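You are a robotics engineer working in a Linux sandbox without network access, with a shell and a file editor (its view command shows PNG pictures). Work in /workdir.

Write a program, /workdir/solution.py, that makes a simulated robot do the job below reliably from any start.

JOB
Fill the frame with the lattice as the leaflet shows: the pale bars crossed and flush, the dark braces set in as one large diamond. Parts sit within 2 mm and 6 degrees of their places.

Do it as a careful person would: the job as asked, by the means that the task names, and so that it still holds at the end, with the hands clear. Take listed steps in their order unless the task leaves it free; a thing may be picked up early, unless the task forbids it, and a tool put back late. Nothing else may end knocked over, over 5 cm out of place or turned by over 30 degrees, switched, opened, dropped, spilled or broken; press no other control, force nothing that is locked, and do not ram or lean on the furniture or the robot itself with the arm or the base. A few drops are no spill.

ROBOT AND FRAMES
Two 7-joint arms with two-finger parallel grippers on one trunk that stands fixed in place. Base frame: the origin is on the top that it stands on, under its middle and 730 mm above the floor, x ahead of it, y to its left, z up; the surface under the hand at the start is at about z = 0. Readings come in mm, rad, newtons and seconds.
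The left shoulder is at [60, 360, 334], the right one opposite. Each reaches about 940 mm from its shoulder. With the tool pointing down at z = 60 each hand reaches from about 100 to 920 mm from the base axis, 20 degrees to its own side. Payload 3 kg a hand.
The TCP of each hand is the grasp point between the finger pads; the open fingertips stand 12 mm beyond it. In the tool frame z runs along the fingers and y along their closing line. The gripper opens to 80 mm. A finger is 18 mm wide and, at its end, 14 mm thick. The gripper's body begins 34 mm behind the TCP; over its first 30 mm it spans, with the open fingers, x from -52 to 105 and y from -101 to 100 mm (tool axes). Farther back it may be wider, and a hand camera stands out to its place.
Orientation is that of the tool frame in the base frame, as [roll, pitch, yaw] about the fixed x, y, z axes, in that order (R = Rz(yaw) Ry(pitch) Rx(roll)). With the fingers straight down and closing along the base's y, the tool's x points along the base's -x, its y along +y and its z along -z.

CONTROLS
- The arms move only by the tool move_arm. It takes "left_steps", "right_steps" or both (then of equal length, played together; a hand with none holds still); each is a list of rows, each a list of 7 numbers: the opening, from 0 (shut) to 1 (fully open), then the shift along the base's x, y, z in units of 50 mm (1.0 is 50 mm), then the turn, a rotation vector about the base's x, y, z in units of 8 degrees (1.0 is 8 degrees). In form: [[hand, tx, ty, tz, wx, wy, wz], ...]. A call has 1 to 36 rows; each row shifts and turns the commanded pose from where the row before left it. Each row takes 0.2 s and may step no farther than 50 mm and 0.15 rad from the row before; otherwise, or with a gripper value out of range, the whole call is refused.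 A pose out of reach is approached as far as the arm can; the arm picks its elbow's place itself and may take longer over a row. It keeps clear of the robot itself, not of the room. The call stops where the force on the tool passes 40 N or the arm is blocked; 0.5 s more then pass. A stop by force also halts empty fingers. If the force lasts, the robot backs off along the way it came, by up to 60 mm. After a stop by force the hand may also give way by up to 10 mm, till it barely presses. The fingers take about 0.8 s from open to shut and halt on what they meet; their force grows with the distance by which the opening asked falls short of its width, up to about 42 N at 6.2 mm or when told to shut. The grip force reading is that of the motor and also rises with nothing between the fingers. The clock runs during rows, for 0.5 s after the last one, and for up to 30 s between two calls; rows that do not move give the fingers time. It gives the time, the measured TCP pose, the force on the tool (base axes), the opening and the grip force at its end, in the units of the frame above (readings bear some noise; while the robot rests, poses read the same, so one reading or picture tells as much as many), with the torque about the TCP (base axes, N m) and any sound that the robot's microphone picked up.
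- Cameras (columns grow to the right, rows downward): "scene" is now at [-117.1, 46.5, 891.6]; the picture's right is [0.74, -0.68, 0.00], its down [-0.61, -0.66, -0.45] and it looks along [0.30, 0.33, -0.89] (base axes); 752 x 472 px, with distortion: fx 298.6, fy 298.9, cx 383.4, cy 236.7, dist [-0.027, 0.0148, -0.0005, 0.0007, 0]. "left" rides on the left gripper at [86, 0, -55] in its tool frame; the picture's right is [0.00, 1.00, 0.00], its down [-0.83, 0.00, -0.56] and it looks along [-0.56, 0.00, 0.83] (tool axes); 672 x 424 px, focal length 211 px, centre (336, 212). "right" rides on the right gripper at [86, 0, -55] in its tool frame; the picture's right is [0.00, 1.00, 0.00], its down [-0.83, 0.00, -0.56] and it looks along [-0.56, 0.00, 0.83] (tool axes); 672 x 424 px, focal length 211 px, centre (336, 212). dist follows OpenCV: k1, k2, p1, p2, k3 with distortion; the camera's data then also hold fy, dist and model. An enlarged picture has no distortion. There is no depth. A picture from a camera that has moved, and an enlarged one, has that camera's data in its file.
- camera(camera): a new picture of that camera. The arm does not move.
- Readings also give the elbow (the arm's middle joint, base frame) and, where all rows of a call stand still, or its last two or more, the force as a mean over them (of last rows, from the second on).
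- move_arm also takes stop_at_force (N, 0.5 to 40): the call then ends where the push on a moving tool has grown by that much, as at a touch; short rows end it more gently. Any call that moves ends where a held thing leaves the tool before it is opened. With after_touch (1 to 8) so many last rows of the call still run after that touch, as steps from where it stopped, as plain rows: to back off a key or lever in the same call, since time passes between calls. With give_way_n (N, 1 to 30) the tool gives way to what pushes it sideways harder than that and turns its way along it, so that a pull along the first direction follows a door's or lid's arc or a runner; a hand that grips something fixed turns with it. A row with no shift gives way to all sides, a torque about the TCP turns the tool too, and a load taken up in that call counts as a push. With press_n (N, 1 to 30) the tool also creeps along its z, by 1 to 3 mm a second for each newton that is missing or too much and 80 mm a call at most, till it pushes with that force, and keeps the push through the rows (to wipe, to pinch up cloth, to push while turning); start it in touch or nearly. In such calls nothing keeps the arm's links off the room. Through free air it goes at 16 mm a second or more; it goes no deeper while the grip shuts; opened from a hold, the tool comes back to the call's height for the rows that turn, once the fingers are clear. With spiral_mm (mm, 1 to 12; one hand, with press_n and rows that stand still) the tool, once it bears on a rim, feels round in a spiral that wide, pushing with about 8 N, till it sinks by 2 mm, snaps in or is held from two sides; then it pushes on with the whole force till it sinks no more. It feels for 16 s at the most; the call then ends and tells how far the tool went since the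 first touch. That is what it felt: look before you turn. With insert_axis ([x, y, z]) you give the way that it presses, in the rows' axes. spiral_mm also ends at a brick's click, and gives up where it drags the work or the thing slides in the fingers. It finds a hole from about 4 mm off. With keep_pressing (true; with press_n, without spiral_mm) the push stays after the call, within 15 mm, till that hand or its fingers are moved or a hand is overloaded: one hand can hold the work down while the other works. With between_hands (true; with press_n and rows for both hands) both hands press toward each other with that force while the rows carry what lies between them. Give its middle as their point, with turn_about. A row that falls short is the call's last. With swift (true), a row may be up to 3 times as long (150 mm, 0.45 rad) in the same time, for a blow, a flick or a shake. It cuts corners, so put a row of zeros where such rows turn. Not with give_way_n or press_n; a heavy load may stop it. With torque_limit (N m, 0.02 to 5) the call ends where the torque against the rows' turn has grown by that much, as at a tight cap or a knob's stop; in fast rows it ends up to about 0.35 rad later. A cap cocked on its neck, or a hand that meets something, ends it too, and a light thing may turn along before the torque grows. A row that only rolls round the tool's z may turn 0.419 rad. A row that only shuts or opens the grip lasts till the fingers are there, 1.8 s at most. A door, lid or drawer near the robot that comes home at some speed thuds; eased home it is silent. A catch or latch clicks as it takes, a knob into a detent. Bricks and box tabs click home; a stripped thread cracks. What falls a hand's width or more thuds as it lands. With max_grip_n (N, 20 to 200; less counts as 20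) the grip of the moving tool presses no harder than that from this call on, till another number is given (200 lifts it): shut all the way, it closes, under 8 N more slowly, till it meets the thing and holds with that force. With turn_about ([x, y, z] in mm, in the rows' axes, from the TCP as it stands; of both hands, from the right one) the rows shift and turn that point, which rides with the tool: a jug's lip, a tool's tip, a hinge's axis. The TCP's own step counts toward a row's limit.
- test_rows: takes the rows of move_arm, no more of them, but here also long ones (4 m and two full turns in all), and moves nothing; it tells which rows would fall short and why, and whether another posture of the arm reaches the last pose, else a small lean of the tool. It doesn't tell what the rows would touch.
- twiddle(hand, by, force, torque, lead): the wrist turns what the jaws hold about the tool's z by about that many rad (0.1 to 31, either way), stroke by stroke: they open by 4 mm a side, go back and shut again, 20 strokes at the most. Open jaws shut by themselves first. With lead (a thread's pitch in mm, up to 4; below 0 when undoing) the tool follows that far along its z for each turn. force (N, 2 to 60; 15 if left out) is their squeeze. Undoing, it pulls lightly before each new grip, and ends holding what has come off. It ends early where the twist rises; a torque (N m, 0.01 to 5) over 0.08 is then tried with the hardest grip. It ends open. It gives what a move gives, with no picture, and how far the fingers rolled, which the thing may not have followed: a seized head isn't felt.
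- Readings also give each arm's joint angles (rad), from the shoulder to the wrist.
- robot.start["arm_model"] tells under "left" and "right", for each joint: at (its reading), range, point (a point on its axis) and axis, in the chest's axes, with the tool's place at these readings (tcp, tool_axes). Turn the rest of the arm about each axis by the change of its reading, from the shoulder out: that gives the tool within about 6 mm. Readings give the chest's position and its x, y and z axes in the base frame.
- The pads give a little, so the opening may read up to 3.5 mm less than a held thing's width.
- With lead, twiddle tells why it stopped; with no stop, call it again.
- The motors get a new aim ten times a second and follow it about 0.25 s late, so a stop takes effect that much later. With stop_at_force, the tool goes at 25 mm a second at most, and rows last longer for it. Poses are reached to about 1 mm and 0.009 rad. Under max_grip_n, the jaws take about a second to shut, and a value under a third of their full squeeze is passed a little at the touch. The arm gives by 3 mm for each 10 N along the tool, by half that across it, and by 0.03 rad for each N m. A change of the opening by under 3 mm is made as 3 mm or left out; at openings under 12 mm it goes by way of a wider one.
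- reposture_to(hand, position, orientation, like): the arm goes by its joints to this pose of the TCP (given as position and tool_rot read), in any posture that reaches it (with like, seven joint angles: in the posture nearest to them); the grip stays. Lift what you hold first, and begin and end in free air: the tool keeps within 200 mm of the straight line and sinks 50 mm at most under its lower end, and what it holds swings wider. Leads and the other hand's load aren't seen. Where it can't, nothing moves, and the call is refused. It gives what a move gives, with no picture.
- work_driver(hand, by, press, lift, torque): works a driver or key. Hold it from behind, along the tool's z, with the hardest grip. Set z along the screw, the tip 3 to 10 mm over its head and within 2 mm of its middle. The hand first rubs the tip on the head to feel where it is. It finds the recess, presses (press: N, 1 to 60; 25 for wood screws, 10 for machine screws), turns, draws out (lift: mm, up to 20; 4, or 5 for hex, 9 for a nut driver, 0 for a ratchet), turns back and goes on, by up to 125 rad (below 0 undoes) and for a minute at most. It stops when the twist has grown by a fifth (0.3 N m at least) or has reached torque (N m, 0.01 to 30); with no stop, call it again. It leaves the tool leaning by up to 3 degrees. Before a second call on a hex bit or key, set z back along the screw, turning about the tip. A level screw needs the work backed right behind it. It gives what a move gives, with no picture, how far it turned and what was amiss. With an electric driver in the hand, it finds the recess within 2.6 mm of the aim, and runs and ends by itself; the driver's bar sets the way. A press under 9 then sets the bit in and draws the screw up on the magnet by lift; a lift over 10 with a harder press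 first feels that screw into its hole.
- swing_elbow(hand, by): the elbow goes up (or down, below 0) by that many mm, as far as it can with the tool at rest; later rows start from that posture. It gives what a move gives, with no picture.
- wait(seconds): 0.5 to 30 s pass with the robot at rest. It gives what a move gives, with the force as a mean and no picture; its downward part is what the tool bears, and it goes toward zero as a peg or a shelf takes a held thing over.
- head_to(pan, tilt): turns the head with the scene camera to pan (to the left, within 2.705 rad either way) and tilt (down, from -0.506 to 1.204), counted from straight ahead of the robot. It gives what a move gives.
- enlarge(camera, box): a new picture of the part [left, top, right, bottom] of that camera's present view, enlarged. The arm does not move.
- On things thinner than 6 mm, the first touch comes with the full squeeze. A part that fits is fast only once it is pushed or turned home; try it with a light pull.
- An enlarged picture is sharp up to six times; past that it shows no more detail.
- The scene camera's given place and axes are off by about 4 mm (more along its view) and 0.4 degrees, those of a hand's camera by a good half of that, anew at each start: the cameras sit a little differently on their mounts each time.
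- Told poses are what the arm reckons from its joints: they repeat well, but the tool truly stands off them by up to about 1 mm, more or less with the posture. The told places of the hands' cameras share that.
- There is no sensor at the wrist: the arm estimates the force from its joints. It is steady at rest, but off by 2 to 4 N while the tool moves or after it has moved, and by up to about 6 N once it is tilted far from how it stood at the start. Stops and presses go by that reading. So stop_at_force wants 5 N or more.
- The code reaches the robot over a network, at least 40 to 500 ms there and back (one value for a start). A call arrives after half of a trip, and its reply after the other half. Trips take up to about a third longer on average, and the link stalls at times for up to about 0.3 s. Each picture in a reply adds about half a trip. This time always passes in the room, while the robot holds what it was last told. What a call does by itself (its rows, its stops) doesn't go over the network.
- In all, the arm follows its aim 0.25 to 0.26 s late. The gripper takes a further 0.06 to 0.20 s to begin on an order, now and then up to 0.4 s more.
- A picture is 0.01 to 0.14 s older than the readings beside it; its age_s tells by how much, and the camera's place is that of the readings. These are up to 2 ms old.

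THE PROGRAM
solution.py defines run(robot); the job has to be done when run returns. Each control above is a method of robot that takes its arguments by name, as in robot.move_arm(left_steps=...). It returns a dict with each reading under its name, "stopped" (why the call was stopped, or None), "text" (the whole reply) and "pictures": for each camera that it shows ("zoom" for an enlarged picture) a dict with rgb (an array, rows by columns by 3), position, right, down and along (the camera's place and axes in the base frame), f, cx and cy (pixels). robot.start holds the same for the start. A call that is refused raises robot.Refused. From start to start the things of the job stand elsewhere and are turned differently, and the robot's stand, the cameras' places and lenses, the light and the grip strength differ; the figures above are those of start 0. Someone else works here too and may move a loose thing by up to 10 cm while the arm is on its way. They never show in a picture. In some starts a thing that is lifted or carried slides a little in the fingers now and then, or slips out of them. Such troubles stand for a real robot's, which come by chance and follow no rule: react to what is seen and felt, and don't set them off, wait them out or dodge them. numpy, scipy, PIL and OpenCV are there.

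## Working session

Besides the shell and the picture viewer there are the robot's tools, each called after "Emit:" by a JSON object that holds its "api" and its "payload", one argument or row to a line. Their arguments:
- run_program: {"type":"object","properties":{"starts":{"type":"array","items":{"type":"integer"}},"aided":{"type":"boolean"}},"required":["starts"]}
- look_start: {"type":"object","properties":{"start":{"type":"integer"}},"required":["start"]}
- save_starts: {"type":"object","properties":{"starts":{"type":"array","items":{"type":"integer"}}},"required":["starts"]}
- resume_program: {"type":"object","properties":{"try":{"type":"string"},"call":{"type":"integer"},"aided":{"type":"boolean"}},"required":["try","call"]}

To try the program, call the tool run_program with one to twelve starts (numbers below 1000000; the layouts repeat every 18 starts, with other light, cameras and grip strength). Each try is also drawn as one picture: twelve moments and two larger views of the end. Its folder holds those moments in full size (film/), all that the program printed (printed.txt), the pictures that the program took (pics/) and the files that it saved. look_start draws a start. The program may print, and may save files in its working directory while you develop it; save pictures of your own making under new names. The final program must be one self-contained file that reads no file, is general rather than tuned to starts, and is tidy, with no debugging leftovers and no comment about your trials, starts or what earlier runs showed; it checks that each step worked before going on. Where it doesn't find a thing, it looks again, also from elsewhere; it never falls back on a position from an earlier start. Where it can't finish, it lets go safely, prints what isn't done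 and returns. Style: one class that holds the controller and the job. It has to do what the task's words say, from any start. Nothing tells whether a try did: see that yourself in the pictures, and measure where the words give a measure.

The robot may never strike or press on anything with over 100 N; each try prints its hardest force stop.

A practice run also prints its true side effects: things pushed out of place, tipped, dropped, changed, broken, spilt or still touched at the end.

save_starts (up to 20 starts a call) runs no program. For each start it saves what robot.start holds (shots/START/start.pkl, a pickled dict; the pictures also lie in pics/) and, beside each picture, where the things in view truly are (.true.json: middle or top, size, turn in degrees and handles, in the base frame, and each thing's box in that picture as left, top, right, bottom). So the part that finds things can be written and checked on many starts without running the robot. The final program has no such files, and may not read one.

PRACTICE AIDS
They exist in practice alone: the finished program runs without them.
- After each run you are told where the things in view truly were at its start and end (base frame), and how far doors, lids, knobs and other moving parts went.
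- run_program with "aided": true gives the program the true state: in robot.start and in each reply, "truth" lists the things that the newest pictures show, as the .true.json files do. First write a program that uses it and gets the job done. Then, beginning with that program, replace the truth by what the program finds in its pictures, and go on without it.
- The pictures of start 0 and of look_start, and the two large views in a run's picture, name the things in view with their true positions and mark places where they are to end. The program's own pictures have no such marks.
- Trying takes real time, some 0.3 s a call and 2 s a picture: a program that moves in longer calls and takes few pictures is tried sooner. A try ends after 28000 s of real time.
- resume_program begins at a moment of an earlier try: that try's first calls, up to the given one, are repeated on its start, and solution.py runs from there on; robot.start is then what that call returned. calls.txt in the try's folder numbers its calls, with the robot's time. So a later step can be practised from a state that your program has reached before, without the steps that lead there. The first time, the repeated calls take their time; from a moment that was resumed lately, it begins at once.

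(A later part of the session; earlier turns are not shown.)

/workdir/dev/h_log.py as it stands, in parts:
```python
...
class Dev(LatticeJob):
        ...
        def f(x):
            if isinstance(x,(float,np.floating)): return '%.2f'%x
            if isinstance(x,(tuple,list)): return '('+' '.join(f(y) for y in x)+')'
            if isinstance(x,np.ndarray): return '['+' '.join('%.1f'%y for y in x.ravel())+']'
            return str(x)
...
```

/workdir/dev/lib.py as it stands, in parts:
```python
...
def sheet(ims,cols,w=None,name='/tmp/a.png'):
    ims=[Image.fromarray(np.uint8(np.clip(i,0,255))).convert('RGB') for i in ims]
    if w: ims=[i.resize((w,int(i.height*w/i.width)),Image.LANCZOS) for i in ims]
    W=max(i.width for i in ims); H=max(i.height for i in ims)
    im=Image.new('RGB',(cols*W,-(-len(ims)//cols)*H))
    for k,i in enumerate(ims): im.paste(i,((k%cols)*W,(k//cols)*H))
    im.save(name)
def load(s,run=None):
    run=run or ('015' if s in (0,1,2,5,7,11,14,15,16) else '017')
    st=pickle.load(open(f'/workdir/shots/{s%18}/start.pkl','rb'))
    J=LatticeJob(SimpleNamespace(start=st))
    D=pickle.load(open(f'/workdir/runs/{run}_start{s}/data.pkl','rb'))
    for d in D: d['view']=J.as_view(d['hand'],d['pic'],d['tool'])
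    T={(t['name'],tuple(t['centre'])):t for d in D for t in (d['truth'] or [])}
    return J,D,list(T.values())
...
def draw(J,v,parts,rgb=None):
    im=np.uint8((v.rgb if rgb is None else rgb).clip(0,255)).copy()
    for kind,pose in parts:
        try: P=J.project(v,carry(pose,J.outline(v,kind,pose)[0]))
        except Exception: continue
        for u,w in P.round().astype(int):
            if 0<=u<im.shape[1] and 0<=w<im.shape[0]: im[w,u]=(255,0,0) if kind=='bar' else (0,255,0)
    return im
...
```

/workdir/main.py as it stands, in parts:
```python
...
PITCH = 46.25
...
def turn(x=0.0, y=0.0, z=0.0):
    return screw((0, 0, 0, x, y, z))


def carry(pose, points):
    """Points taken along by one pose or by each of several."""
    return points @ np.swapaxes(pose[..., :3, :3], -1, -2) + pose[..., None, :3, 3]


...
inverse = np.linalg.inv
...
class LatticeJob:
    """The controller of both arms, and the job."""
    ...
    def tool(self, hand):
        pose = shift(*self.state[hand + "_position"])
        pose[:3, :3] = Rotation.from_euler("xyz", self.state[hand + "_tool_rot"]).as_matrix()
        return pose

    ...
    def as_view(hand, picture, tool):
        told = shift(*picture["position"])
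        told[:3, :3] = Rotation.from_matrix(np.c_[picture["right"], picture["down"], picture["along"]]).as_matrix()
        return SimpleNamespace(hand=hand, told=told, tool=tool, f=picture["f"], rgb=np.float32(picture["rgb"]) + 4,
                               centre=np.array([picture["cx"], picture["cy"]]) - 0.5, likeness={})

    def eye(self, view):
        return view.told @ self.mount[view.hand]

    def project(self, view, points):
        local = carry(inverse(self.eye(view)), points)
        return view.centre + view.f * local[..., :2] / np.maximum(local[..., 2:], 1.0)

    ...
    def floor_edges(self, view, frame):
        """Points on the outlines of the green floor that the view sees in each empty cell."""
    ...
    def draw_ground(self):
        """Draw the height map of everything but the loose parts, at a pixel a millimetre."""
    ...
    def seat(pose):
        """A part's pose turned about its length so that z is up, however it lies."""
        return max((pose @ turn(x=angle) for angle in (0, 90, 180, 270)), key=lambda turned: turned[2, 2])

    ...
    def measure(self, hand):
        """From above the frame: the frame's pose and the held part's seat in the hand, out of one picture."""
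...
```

```bash
cd /workdir; cut -c1-170 $(ls -d runs/* | tail -1)/log.txt | head -120
```

```text
  95 #16 survey (6 8) [343.3 -100.0 0.0 0.0 0.0 -0.2]
  95 #16 plan (left bar [502.3 227.0 19.0 0.0 -0.0 78.0] 125 0.31)
 105 #17 look bar [0.9 0.9 0.0 -0.0 -0.0 -0.2] 0.89
 116 #18 measure [-0.6 0.5 -0.0 -0.0 -0.0 0.0] [0.5 -0.0 0.1 0.0 -0.1 -0.0] 0.87
 116 #18    truth-held ([0.3 -1.2 -0.5] 90.00 0)
 119 #18    stop left stopped in row 5 (left hand): the force on the tool changed  [0.1 -0.1 5.9] (-1.20 1.10 2.00)
 119 #18 insert 5.85 [-0.1 0.1 -5.9 0.0 -0.0 0.1] (-1.20 1.10 2.00)
 121 #19 measure [-0.5 0.6 -0.0 -0.0 -0.0 -0.0] [1.8 -0.1 0.1 0.0 -0.1 -0.1] 0.89
 121 #19    truth-held ([0.0 -2.5 2.4] 90.00 5)
 124 #19    stop left stopped in row 5 (left hand): the force on the tool changed  [0.3 -0.2 5.9] (-0.60 -1.00 2.40)
 124 #19 insert 5.88 [-0.2 0.3 -5.9 -0.1 0.1 0.1] (-0.60 -1.00 2.40)
 126 #20 measure [-0.8 0.3 -0.0 -0.0 0.0 0.0] [1.3 0.1 -0.1 -0.0 0.1 -0.1] 0.89
 126 #20    truth-held ([0.3 -2.0 2.7] 90.00 5)
 129 #20    stop left stopped in row 5 (left hand): the force on the tool changed  [-0.2 -0.4 5.5] (-1.00 1.20 3.20)
 129 #20 insert 5.46 [-0.4 -0.2 -5.5 -0.1 0.1 -0.1] (-1.00 1.20 3.20)
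 139 #20    stop left stopped in row 4 (left hand): the force on the tool changed  [0.5 -0.4 3.1] (0.10 0.60 2.10)
 142 #20 set_down left [368.7 50.0 19.0]
 142 #20 plan (left bar [368.7 50.0 19.0 0.0 -0.0 -0.0] 125 0.31)
 145 #21 look bar [0.2 0.0 0.0 -0.0 -0.0 -0.3] 0.92
 156 #22 measure [-1.1 0.4 -0.0 -0.0 -0.0 0.2] [0.6 -0.0 0.1 0.0 -0.1 0.2] 0.83
 156 #22    truth-held ([-0.5 -1.4 -0.3] 90.00 0)
 158 #22 insert 0.00 [0.7 0.1 -0.4 -0.0 0.1 -0.1] (0.40 -0.20 2.30)
 165 #22 press -0.57 14.90
 166 #22 plan (right bar [292.0 170.0 19.0 0.0 0.0 89.9] 10 0.62)
 181 #23 look bar [-0.4 -0.4 -0.0 0.0 0.0 -0.0] 0.87
 192 #24 measure [-0.7 -0.7 0.3 0.0 -0.1 0.0] [0.2 -0.2 0.0 0.0 0.0 0.2] 0.53
 192 #24    truth-held ([-0.2 0.7 0.1] -90.00 0)
 194 #24 insert 0.00 [0.1 -0.0 0.3 -0.0 -0.2 -0.2] (0.90 -1.70 0.90)
 201 #24 press -0.94 21.10
 202 #24 plan (right bar [190.2 106.4 17.7 -5.8 2.6 133.1] 370 0.87)
 205 #25 look bar [-1.8 -0.4 0.0 0.0 0.0 0.1] 0.75
 215 #26 measure [-0.3 -0.7 0.2 0.0 -0.1 -0.1] [1.7 -0.4 0.1 0.0 0.1 0.2] 0.89
 215 #26    truth-held ([-0.4 0.3 0.1] 90.00 1)
 218 #26 insert 0.00 [-0.4 -0.1 -0.2 -0.1 0.3 0.1] (-0.60 0.40 3.30)
 224 #26 press -1.02 23.70
 226 #26 plan (left bar [460.3 169.6 19.0 -127.3 -127.3 -0.0] 125 0.34)
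 240 #27 look bar [1.5 -0.7 -0.0 -0.0 0.0 0.1] 0.99
 251 #28 measure [-0.1 -0.1 0.2 -0.0 0.3 -0.3] [0.3 0.1 0.1 -0.0 -0.1 0.1] 0.91
 251 #28    truth-held ([-1.3 -0.1 -0.6] 180.00 180)
 254 #28    stop left stopped in row 5 (left hand): the force on the tool changed  [0.8 0.3 8.5] (1.10 0.50 1.30)
 254 #28 insert 8.50 [0.7 -0.3 -8.5 -0.1 -0.2 -0.0] (1.10 0.50 1.30)
 256 #29 measure [-0.7 -0.1 0.1 0.0 0.3 -0.3] [0.5 0.2 0.1 -0.0 -0.1 0.0] 0.96
 256 #29    truth-held ([-2.0 -0.5 1.4] 179.00 177)
 259 #29    stop left stopped in row 5 (left hand): the force on the tool changed  [0.2 -0.0 8.9] (0.20 1.10 3.00)
 259 #29 insert 8.85 [0.2 0.0 -8.9 -0.0 -0.3 -0.1] (0.20 1.10 3.00)
 261 #30 measure [-0.6 0.1 0.0 0.0 0.3 -0.3] [0.6 0.1 0.1 -0.0 -0.1 0.0] 0.97
 261 #30    truth-held ([-1.3 -0.4 1.3] 180.00 177)
 264 #30    stop left stopped in row 5 (left hand): the force on the tool changed  [0.1 -0.2 8.7] (0.10 -0.10 2.20)
 264 #30 insert 8.65 [0.0 0.2 -8.7 0.1 0.1 -0.1] (0.10 -0.10 2.20)
 274 #30    stop left stopped in row 4 (left hand): the force on the tool changed  [0.1 -0.7 3.1] (-1.00 -0.70 3.70)
 277 #30 set_down left [217.8 -274.6 19.0]
 277 #30 plan (left bar [217.8 -274.6 19.0 -127.3 -127.3 0.0] 125 0.24)
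 279 #31 look bar [0.6 -0.2 -0.0 -0.0 0.0 -0.0] 0.97
 290 #32 measure [-0.6 0.1 0.2 -0.0 0.3 -0.3] [-0.1 0.0 0.1 0.0 -0.1 0.3] 0.84
 290 #32    truth-held ([-1.3 0.3 -0.2] 180.00 180)
 293 #32    stop left stopped in row 5 (left hand): the force on the tool changed  [0.7 0.3 8.9] (0.90 -0.50 2.80)
 293 #32 insert 8.94 [0.6 -0.3 -8.9 -0.1 0.3 -0.1] (0.90 -0.50 2.80)
 295 #33 measure [-0.7 0.2 0.1 0.0 0.3 -0.3] [0.7 0.1 0.1 -0.0 -0.1 0.1] 0.94
 295 #33    truth-held ([-2.3 -0.4 1.0] 179.00 176)
 298 #33    stop left stopped in row 5 (left hand): the force on the tool changed  [0.6 -0.2 8.9] (-0.20 -0.10 2.80)
 298 #33 insert 8.89 [0.6 0.2 -8.9 0.1 -0.2 -0.2] (-0.20 -0.10 2.80)
 300 #34 measure [-0.6 0.2 0.1 0.0 0.3 -0.3] [0.9 -0.0 0.1 0.0 -0.1 0.2] 0.87
 300 #34    truth-held ([-1.3 0.0 0.7] 179.00 177)
 303 #34    stop left stopped in row 5 (left hand): the force on the tool changed  [1.1 0.1 9.0] (-0.10 0.70 2.20)
 303 #34 insert 9.01 [1.1 -0.1 -9.0 -0.1 -0.1 0.1] (-0.10 0.70 2.20)
 312 #34    stop left stopped in row 4 (left hand): the force on the tool changed  [0.5 -0.7 3.4] (1.30 0.40 3.50)
 315 #34 set_down left [217.8 -274.6 19.0]
 315 #34 plan (left bar [217.8 -274.6 19.0 -127.3 -127.3 0.0] 125 0.24)
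 317 #35 look bar [0.2 0.2 -0.0 -0.0 0.0 0.1] 0.96
 328 #36 measure [-0.6 0.2 0.1 0.0 0.3 -0.3] [-0.2 0.0 0.1 -0.0 -0.0 0.2] 0.79
 328 #36    truth-held ([-1.0 -0.0 -0.6] 180.00 180)
 331 #36    stop left stopped in row 5 (left hand): the force on the tool changed  [0.7 -0.1 9.3] (0.60 -0.50 1.60)
 331 #36 insert 9.33 [0.7 0.0 -9.3 0.1 -0.2 -0.1] (0.60 -0.50 1.60)
 333 #37 measure [-0.8 0.2 0.4 0.0 0.3 -0.3] [0.5 0.4 0.1 -0.0 -0.1 0.0] 0.98
 333 #37    truth-held ([-1.3 -0.3 0.6] 179.00 177)
 336 #37    stop left stopped in row 5 (left hand): the force on the tool changed  [1.4 -0.1 8.8] (0.50 0.90 1.90)
 336 #37 insert 8.83 [1.3 0.1 -8.8 -0.1 0.2 -0.1] (0.50 0.90 1.90)
 338 #38 measure [-0.6 0.3 0.2 -0.0 0.3 -0.4] [0.8 0.4 0.1 -0.0 -0.1 0.1] 0.98
 338 #38    truth-held ([-1.8 -0.9 0.8] 180.00 177)
 341 #38    stop left stopped in row 5 (left hand): the force on the tool changed  [1.0 0.0 9.0] (-0.20 2.20 1.80)
 341 #38 insert 9.04 [1.0 -0.1 -9.0 0.0 0.1 0.1] (-0.20 2.20 1.80)
 351 #38    stop left stopped in row 4 (left hand): the force on the tool changed  [-0.2 -1.0 3.4] (1.00 1.20 1.70)
 354 #38 set_down left [217.8 -274.6 19.0]
 354 #38 plan (left bar [217.8 -274.6 19.0 -127.3 -127.3 0.0] 125 0.24)
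 356 #39 look bar [-0.4 -0.2 -0.0 0.0 0.0 0.0] 0.95
 367 #40 measure [-0.7 0.5 0.2 0.0 0.3 -0.4] [-0.5 0.4 0.1 -0.0 -0.1 0.2] 0.91
 367 #40    truth-held ([-1.0 0.2 -0.8] 180.00 180)
 370 #40    stop left stopped in row 4 (left hand): the force on the tool changed  [0.1 0.5 14.2] (1.70 -0.40 1.10)
 370 #40 insert 14.18 [-0.1 -0.5 -14.2 0.2 0.2 0.3] (1.70 -0.40 1.10)
 372 #41 measure [-0.8 0.2 0.0 0.0 0.3 -0.4] [0.5 0.4 0.1 -0.0 -0.1 0.0] 0.98
 372 #41    truth-held ([-1.1 -0.4 0.7] 179.00 178)
 375 #41    stop left stopped in row 5 (left hand): the force on the tool changed  [0.3 -0.2 9.3] (0.40 0.80 3.20)
 375 #41 insert 9.33 [0.3 0.2 -9.3 0.1 -0.1 -0.2] (0.40 0.80 3.20)
 377 #42 measure [-0.7 0.6 0.3 -0.0 0.3 -0.2] [0.8 0.1 0.1 -0.0 -0.1 0.1] 0.94
 377 #42    truth-held ([-1.6 0.2 0.9] 179.00 177)
 380 #42    stop left stopped in row 5 (left hand): the force on the tool changed  [0.6 -0.5 9.1] (-1.10 0.90 4.20)
 380 #42 insert 9.09 [0.5 0.5 -9.1 0.0 0.2 -0.0] (-1.10 0.90 4.20)
 390 #42    stop left stopped in row 5 (left hand): the force on the tool changed  [0.8 -0.1 3.3] (0.60 2.50 2.70)
 393 #42 set_down left [217.8 -274.6 19.0]
 393 #42 plan (left bar [217.8 -274.6 19.0 -127.3 -127.3 0.0] 125 0.24)
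 395 #43 look bar [-0.0 0.3 -0.0 -0.0 0.0 0.4] 0.98
 406 #44 measure [-0.7 0.5 0.2 0.0 0.3 -0.3] [-0.2 0.2 0.1 -0.0 -0.0 0.4] 0.83
 406 #44    truth-held ([-1.0 0.2 -1.0] 180.00 180)
 409 #44 insert 0.00 [0.7 0.0 -1.1 0.1 0.3 -0.2] (2.40 2.20 5.30)
 415 #44 press -0.40 17.10
 417 #44 plan (right bar [418.2 169.7 19.0 -127.3 -127.3 -0.0] 10 0.34)
 432 #45 look bar [-0.1 -0.1 -0.0 0.0 -0.0 0.1] 0.99
 444 #46 measure [-0.2 -0.4 0.4 -0.1 0.1 -0.3] [-1.3 0.0 0.1 0.0 0.1 0.0] 0.90
 444 #46    truth-held ([-1.3 -0.3 -0.8] 0.00 180)
 447 #46    stop right stopped in row 4 (right hand): the force on the tool changed [-0.1 0.2 9.1] (0.60 -1.40 2.40)
 447 #46 insert 9.10 [-0.1 -0.2 -9.1 0.1 -0.5 0.2] (0.60 -1.40 2.40)
 449 #47 measure [0.0 -0.5 0.4 -0.1 0.1 -0.3] [-0.0 0.0 -0.0 -0.0 -0.0 0.1] 0.87
 449 #47    truth-held ([-0.6 0.1 0.8] 0.00 177)
 452 #47 insert 0.00 [-0.0 -0.4 -0.5 -0.0 0.2 0.0] (-1.30 -2.00 4.60)
 458 #47 press -0.58 17.30
 459 #47 plan (right bar [376.1 169.8 19.0 -127.3 -127.3 -0.0] 10 0.44)
 464 #48 look bar [-0.2 -0.3 -0.0 0.0 -0.0 -0.1] 0.98
 475 #49 measure [0.2 -0.1 0.4 -0.1 0.0 -0.3] [-0.9 -0.0 0.0 0.0 0.0 -0.0] 0.99
 475 #49    truth-held ([-0.8 0.3 -0.6] 0.00 180)
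 478 #49 insert 0.00 [0.0 -0.0 -0.1 0.1 0.1 0.1] (-0.20 -0.10 2.00)
```

```bash
cd /workdir; cp main.py /tmp/main_v1.py; tail -n +121 runs/018_start12/log.txt | grep -v "   stop" | cut -c1-130; cat >> dev/lib.py <<'EOF'
def shot(run,n):
    d=pickle.load(open(glob.glob(f'/workdir/runs/{run}*/v{n:03d}.pkl')[0],'rb')); d['pic']['rgb']=cv2.imdecode(d['png'],1)
    global _J
    if '_J' not in globals(): _J=LatticeJob(SimpleNamespace(start=pickle.load(open('/workdir/shots/0/start.pkl','rb'))))
    J=_J; J.__dict__.update(d['job'])
    if J.leaflet_foot is not None: J.draw_ground()
    v=J.as_view(d['hand'],d['pic'],d['tool']); J.photo=lambda *a,**k:v
    return J,v,d
def dots(im,P,c):
    for u,w in np.round(P).astype(int):
        if 0<=u<im.shape[1] and 0<=w<im.shape[0]: im[w,u]=c
    return im
EOF
cat > /tmp/v.py <<'EOF'
exec(open('/workdir/dev/lib.py').read())
ims=[]
for n in map(int,sys.argv[2:]):
    J,v,d=shot(sys.argv[1],n); f,seat,sh=J.measure(v.hand)[:3]
    im=draw(J,v,[(J.held[v.hand].kind,v.tool@seat)]); ims.append(dots(im,J.project(v,carry(f,J.floor_edges(v,f)[0])),(0,0,255)))
sheet(ims,2)
EOF
cp /tmp/v.py dev/v_measure.py; python3 /tmp/v.py 018 18 19 32 33
```

```text
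 484 #49 press -1.00 18.70
 486 #49 plan (left brace [331.4 -248.8 19.0 0.0 0.0 1.2] 56 0.01)
Looking again: the left arm was held up on its way.
 526 #56 survey (0 8) [343.3 -100.0 0.0 0.0 0.0 -0.2]
 526 #56 plan (left brace [499.2 -170.3 19.0 0.0 -0.0 147.0] 56 0.02)
 547 #57 look brace [0.3 -0.4 -0.0 0.0 -0.0 -1.0] 0.94
 556 #58 measure [-1.0 0.9 0.5 -0.3 -0.0 -0.4] [0.2 0.1 -0.0 0.0 0.0 0.0] 0.91
 556 #58    truth-held ([0.2 -0.1 -0.5] 135.00 0)
 559 #58 insert 0.00 [0.5 -0.2 -8.0 0.0 -0.2 0.1] (1.80 -1.40 2.20)
 565 #58 press -0.78 15.10
 567 #58 plan (left brace [331.1 -248.6 19.0 -0.0 -0.0 0.9] 0 0.04)
 571 #59 look brace [0.1 -0.3 -0.0 -0.0 0.0 -0.9] 0.94
 580 #60 measure [-1.0 0.1 -0.1 0.1 -0.1 -0.3] [-0.1 -0.0 -0.1 -0.0 -0.0 -0.0] 0.93
 580 #60    truth-held ([-0.2 0.7 -0.2] -45.00 0)
 583 #60 insert 0.00 [0.3 -0.1 -7.5 0.2 -0.1 -0.0] (-0.90 1.30 2.10)
 589 #60 press -0.47 17.30
 591 #60 plan (left brace [246.9 -372.8 19.0 0.0 -0.0 31.9] 56 0.11)
 598 #60 REFUSED left [246.9 -372.8 77.0 -173.1 -49.5 -0.0]
 598 #60 plan (right brace [492.6 -421.8 19.0 0.0 -0.0 123.5] 0 0.25)
 610 #61 look brace [1.4 0.9 -0.0 -0.0 0.0 -1.1] 0.96
 621 #62 measure [-0.5 0.0 0.3 0.1 -0.1 -0.3] [0.8 0.0 -0.0 -0.0 -0.0 -0.0] 0.89
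 621 #62    truth-held ([-1.1 -1.1 -0.2] 45.00 0)
 623 #62 insert 0.00 [-0.5 0.0 -7.9 0.0 -0.0 0.3] (-0.20 -0.80 1.10)
 629 #62 press -0.71 14.60
 631 #62 plan (left brace [478.5 -301.2 19.0 0.0 -0.0 151.5] 224 0.28)
Looking again: the left arm was held up on its way.
 673 #69 survey (0 5) [343.3 -100.0 0.0 0.0 0.0 -0.2]
 673 #69 plan (left brace [478.0 -301.4 19.0 0.0 0.0 150.7] 168 0.33)
Looking again: the left arm was held up on its way.
 714 #76 survey (0 5) [343.3 -100.0 0.0 0.0 0.0 -0.2]
 714 #76 plan (left brace [247.2 -372.3 19.0 0.0 -0.0 32.3] 224 0.44)
 729 #76 REFUSED left [249.0 -371.2 78.4 47.3 -163.6 4.1]
 729 #76 plan (right brace [477.7 -300.8 19.0 0.0 -0.0 151.5] 280 0.49)
 741 #77 look brace [-0.4 -0.7 -0.0 0.0 -0.0 -1.6] 0.95
 752 #78 measure [-0.6 -0.7 -0.0 -0.0 0.2 -0.3] [-0.1 -0.2 -0.0 -0.0 0.0 -0.1] 0.87
 752 #78    truth-held ([-0.1 0.2 -0.5] 45.00 1)
 754 #78 insert 0.00 [1.7 -0.5 -6.8 -0.1 0.1 0.0] (0.00 0.10 1.60)
 760 #78 press -1.08 19.70
 761 #78 plan (right brace [442.6 -487.0 19.0 0.0 -0.0 141.0] 280 0.32)
 767 #79 look brace [-0.1 0.3 -0.0 0.0 -0.0 -1.3] 0.93
 778 #80 measure [-0.9 0.0 0.3 -0.0 -0.2 -0.1] [-0.7 -0.4 0.0 -0.1 -0.0 -0.3] 0.88
 778 #80    truth-held ([-0.8 -0.8 0.6] -135.00 3)
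 780 #80 insert 0.00 [0.8 0.1 -7.7 -0.2 0.2 0.0] (-1.00 0.00 1.40)
 786 #80 press -0.93 13.50
 788 #80 plan (left brace [247.2 -372.3 19.0 0.0 -0.0 32.3] 392 0.62)
Looking again: the left arm was held up on its way.
 828 #87 survey (0 3) [343.3 -100.0 0.0 0.0 0.0 -0.2]
 828 #87 plan (left brace [247.2 -372.7 19.0 0.0 -0.0 32.1] 504 0.82)
 843 #87 REFUSED left [244.1 -374.6 79.2 -166.3 -47.9 -26.3]
 843 #87 plan (right brace [292.6 -495.2 17.1 16.2 -16.5 87.4] 224 1.56)
 854 #88 look brace [-1.5 0.1 0.0 -0.0 -0.0 -0.1] 0.88
 865 #89 measure [-0.5 0.1 0.1 -0.1 0.0 -0.2] [1.8 0.1 0.0 0.0 -0.0 -0.1] 0.91
 865 #89    truth-held ([-0.6 -1.1 0.9] 45.00 2)
 868 #89 insert 0.00 [0.7 -0.6 -7.7 -0.0 0.1 0.2] (2.10 -1.10 1.30)
 874 #89 press -0.83 20.20
 875 #89 plan (right brace [267.3 -435.5 19.0 0.0 -0.0 17.9] 672 2.75)
 879 #90 look brace [-1.3 -0.3 0.0 0.0 -0.0 -0.3] 0.97
 889 #91 measure [-0.3 0.1 0.2 0.1 -0.0 -0.0] [0.8 0.9 0.0 0.0 -0.0 -0.4] 0.93
 889 #91    truth-held ([-1.3 0.9 0.1] 135.00 1)
 892 #91 insert 0.00 [2.7 0.0 -7.9 0.0 -0.1 0.2] (1.90 -1.10 2.60)
 897 #91 press -0.21 1.30
 899 #91 plan (right brace [247.2 -372.7 19.0 0.0 -0.0 32.1] 112 3.74)
 905 #91 REFUSED right [245.5 -373.8 78.4 -47.1 163.7 4.1]
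 905 #91 plan (left brace [247.2 -372.7 19.0 0.0 -0.0 32.1] 682 21.96)
Looking again: the left arm was held up on its way.
 943 #98 survey (0 1) [343.3 -100.0 0.0 0.0 0.0 -0.2]
 943 #98 plan (left brace [247.0 -372.7 19.0 0.0 -0.0 32.0] 81 22.07)
 951 #98 REFUSED left [247.0 -372.7 77.0 -87.2 -157.5 -0.0]
 951 #98 plan (left brace [247.0 -372.7 19.0 0.0 -0.0 32.0] 25 22.08)
 953 #98 REFUSED left [247.0 -372.7 77.0 -157.5 87.2 0.0]
 953 #98 plan (left brace [247.0 -372.7 19.0 0.0 -0.0 32.0] 122 22.37)
 961 #98 REFUSED left [256.3 -366.9 78.4 -47.0 163.7 4.1]
 961 #98 plan (left brace [247.0 -372.7 19.0 0.0 -0.0 32.0] 677 22.92)
 962 #98 REFUSED left [235.2 -380.1 79.7 43.0 -149.6 9.5]
 962 #98 plan (left brace [247.0 -372.7 19.0 0.0 -0.0 32.0] 850 22.96)
 974 #99 look brace [-0.4 -0.1 -0.0 -0.0 -0.0 0.5] 0.96
 988 #99 set_down left [267.6 -349.8 19.0]
 988 #99 plan (left brace [267.6 -349.8 19.0 -0.0 0.0 30.0] 56 0.05)
 992 #99 REFUSED left [267.6 -349.8 77.0 173.9 46.6 -0.0]
 992 #99 plan (left brace [267.6 -349.8 19.0 -0.0 0.0 30.0] 224 0.30)
 999 #99 REFUSED left [269.4 -348.7 78.4 44.1 -164.5 3.9]
 999 #99 plan (left brace [267.6 -349.8 19.0 -0.0 0.0 30.0] 392 0.60)
1009 #100 look brace [-0.9 -0.3 -0.0 -0.0 -0.0 -0.1] 0.98
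1009 #100 plan (left brace [266.9 -350.5 19.0 0.0 -0.0 29.9] 616 4.12)
1011 #101 look brace [0.0 0.1 -0.0 -0.0 -0.0 0.1] 0.98
1022 #102 measure [-0.3 -0.4 0.4 0.1 -0.1 -0.3] [-0.7 -0.0 0.1 -0.0 -0.0 -0.0] 0.99
1024 #102 insert 0.00 [-3.1 0.3 -7.0 -0.0 0.1 0.2] (-0.70 1.30 2.10)
1030 #102 press -1.14 19.00
Done.
```

View /tmp/a.png

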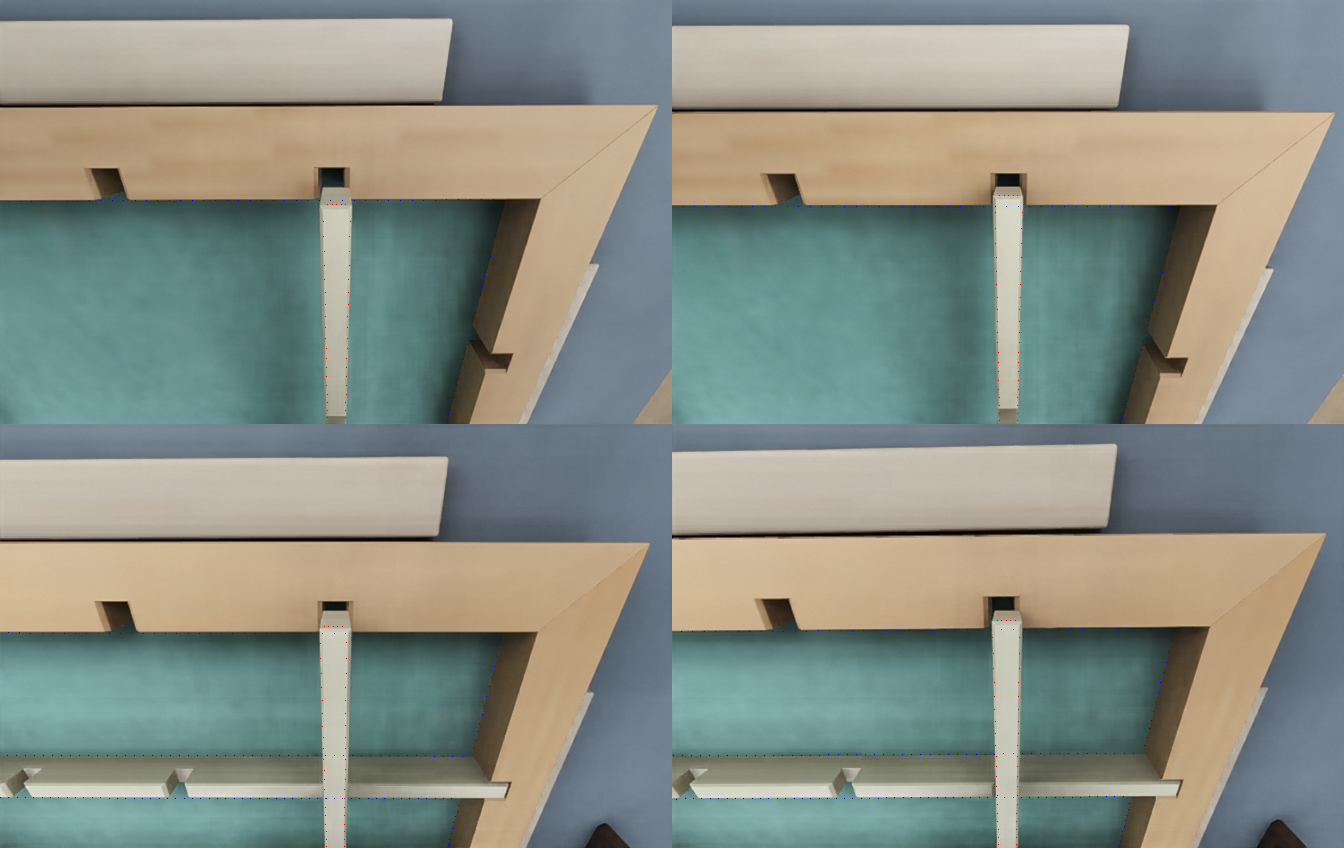

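```bash
cd /workdir; cat > /tmp/v.py <<'EOF'
exec(open('/workdir/dev/lib.py').read())
ims=[]
for n in map(int,sys.argv[2:]):
    J,v,d=shot(sys.argv[1],n); h=J.held[v.hand]; f,seat,sh=J.measure(v.hand)[:3]
    K=5; im=np.uint8(cv2.resize(v.rgb,None,fx=K,fy=K,interpolation=cv2.INTER_CUBIC).clip(0,255))
    def line(P,c,closed=True): cv2.polylines(im,[np.int32((J.project(v,P)+.5)*K*16)],closed,c,1,cv2.LINE_AA,4)
    P=v.tool@seat; e=np.sign(seat[0,0])*95.5
    line(carry(P,np.array([[e,-2.5,8],[e,2.5,8],[e,2.5,-8],[e,-2.5,-8]])),(255,0,0))
    for a in (0,90,180,270):
        for k in (-1,0,1):
            S=carry(f@turn(z=a),np.array([[90,-10+k*PITCH,30],[90,-3.3+k*PITCH,30],[96.2,-3.3+k*PITCH,30],[96.2,3.3+k*PITCH,30],[90,3.3+k*PITCH,30],[90,10+k*PITCH,30]]))
            if carry(inverse(J.eye(v)),S)[:,2].min()>20: line(S,(0,0,255),False)
    u,w=(J.project(v,carry(P,np.array([[e,0,0]])))[0]*K).astype(int)
    ims.append(im[w-170:w+130,u-170:u+170])
sheet(ims,4)
EOF
cp /tmp/v.py dev/v_end.py; python3 /tmp/v.py 018 18 22 24 26 28 44 46 49
```

```text
(no output)
```

View /tmp/a.png

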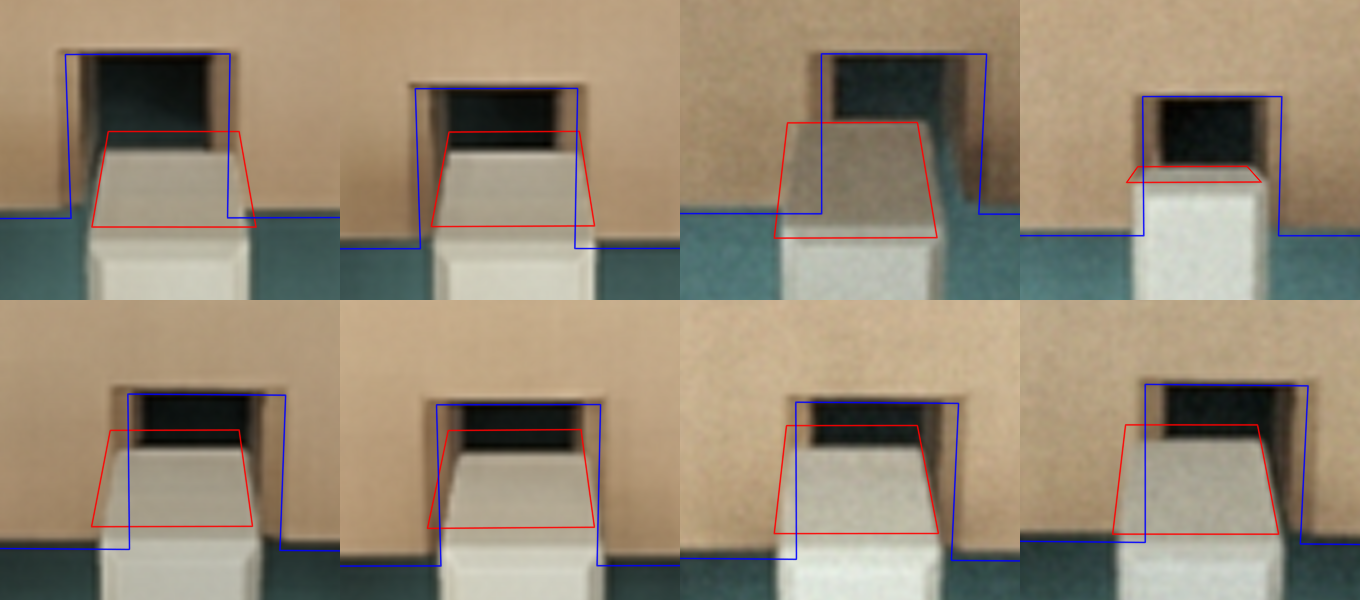

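```bash
cd /workdir
grep -B1 "held up" runs/018_start12/log.txt | cut -c1-200; grep -n -i "short\|block\|stopped" runs/018_start12/calls.txt | grep -v "force on the tool changed" | cut -c1-260 | head -12; head -c 600 runs/018_start12/calls.txt
```

```text
 500 #49    stop left stopped in row 23 (left hand): the force on the tool passed  [280.5 579.3 152.9] (-0.40 0.30 1.30)
Looking again: the left arm was held up on its way.
--
 643 #62    stop left stopped in row 22 (left hand): the force on the tool passed  [180.3 718.6 201.2] (-5.50 -0.70 3.20)
Looking again: the left arm was held up on its way.
--
 687 #69    stop left stopped in row 27 (left hand): the force on the tool passed  [209.6 620.4 153.8] (0.30 0.60 2.50)
Looking again: the left arm was held up on its way.
--
 799 #80    stop left stopped in row 26 (left hand): the force on the tool passed  [402.1 681.3 157.5] (-1.30 1.60 1.80)
Looking again: the left arm was held up on its way.
--
 915 #91    stop left stopped in row 25 (left hand): the force on the tool passed  [385.9 675.8 157.5] (-2.00 2.10 1.40)
Looking again: the left arm was held up on its way.
1 1.5 s move_arm
2 5.2 s reposture_to
3 6.8 s move_arm
4 8.7 s reposture_to
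5 8.8 s test_rows
6 15.2 s move_arm
7 15.3 s camera
8 16.8 s move_arm
9 20.1 s reposture_to
10 20.2 s test_rows
11 27.6 s move_arm
12 27.8 s enlarge
13 28.0 s test_rows
14 31.2 s move_arm
15 31.3 s enlarge
16 31.5 s test_rows
17 34.7 s move_arm
18 34.8 s enlarge
19 35.0 s test_rows
20 38.2 s move_arm
21 38.3 s enlarge
22 40.4 s move_arm
23 44.5 s reposture_to
24 44.6 s test_rows
25 49.4 s move_arm
26 49.5 s enlarge
27 49.7 s test_rows
28 52.9 s move_arm
29 53.0 s enlarge
30 53.2 s test_rows
31 56.5 s move_arm
32 56.6 s
```

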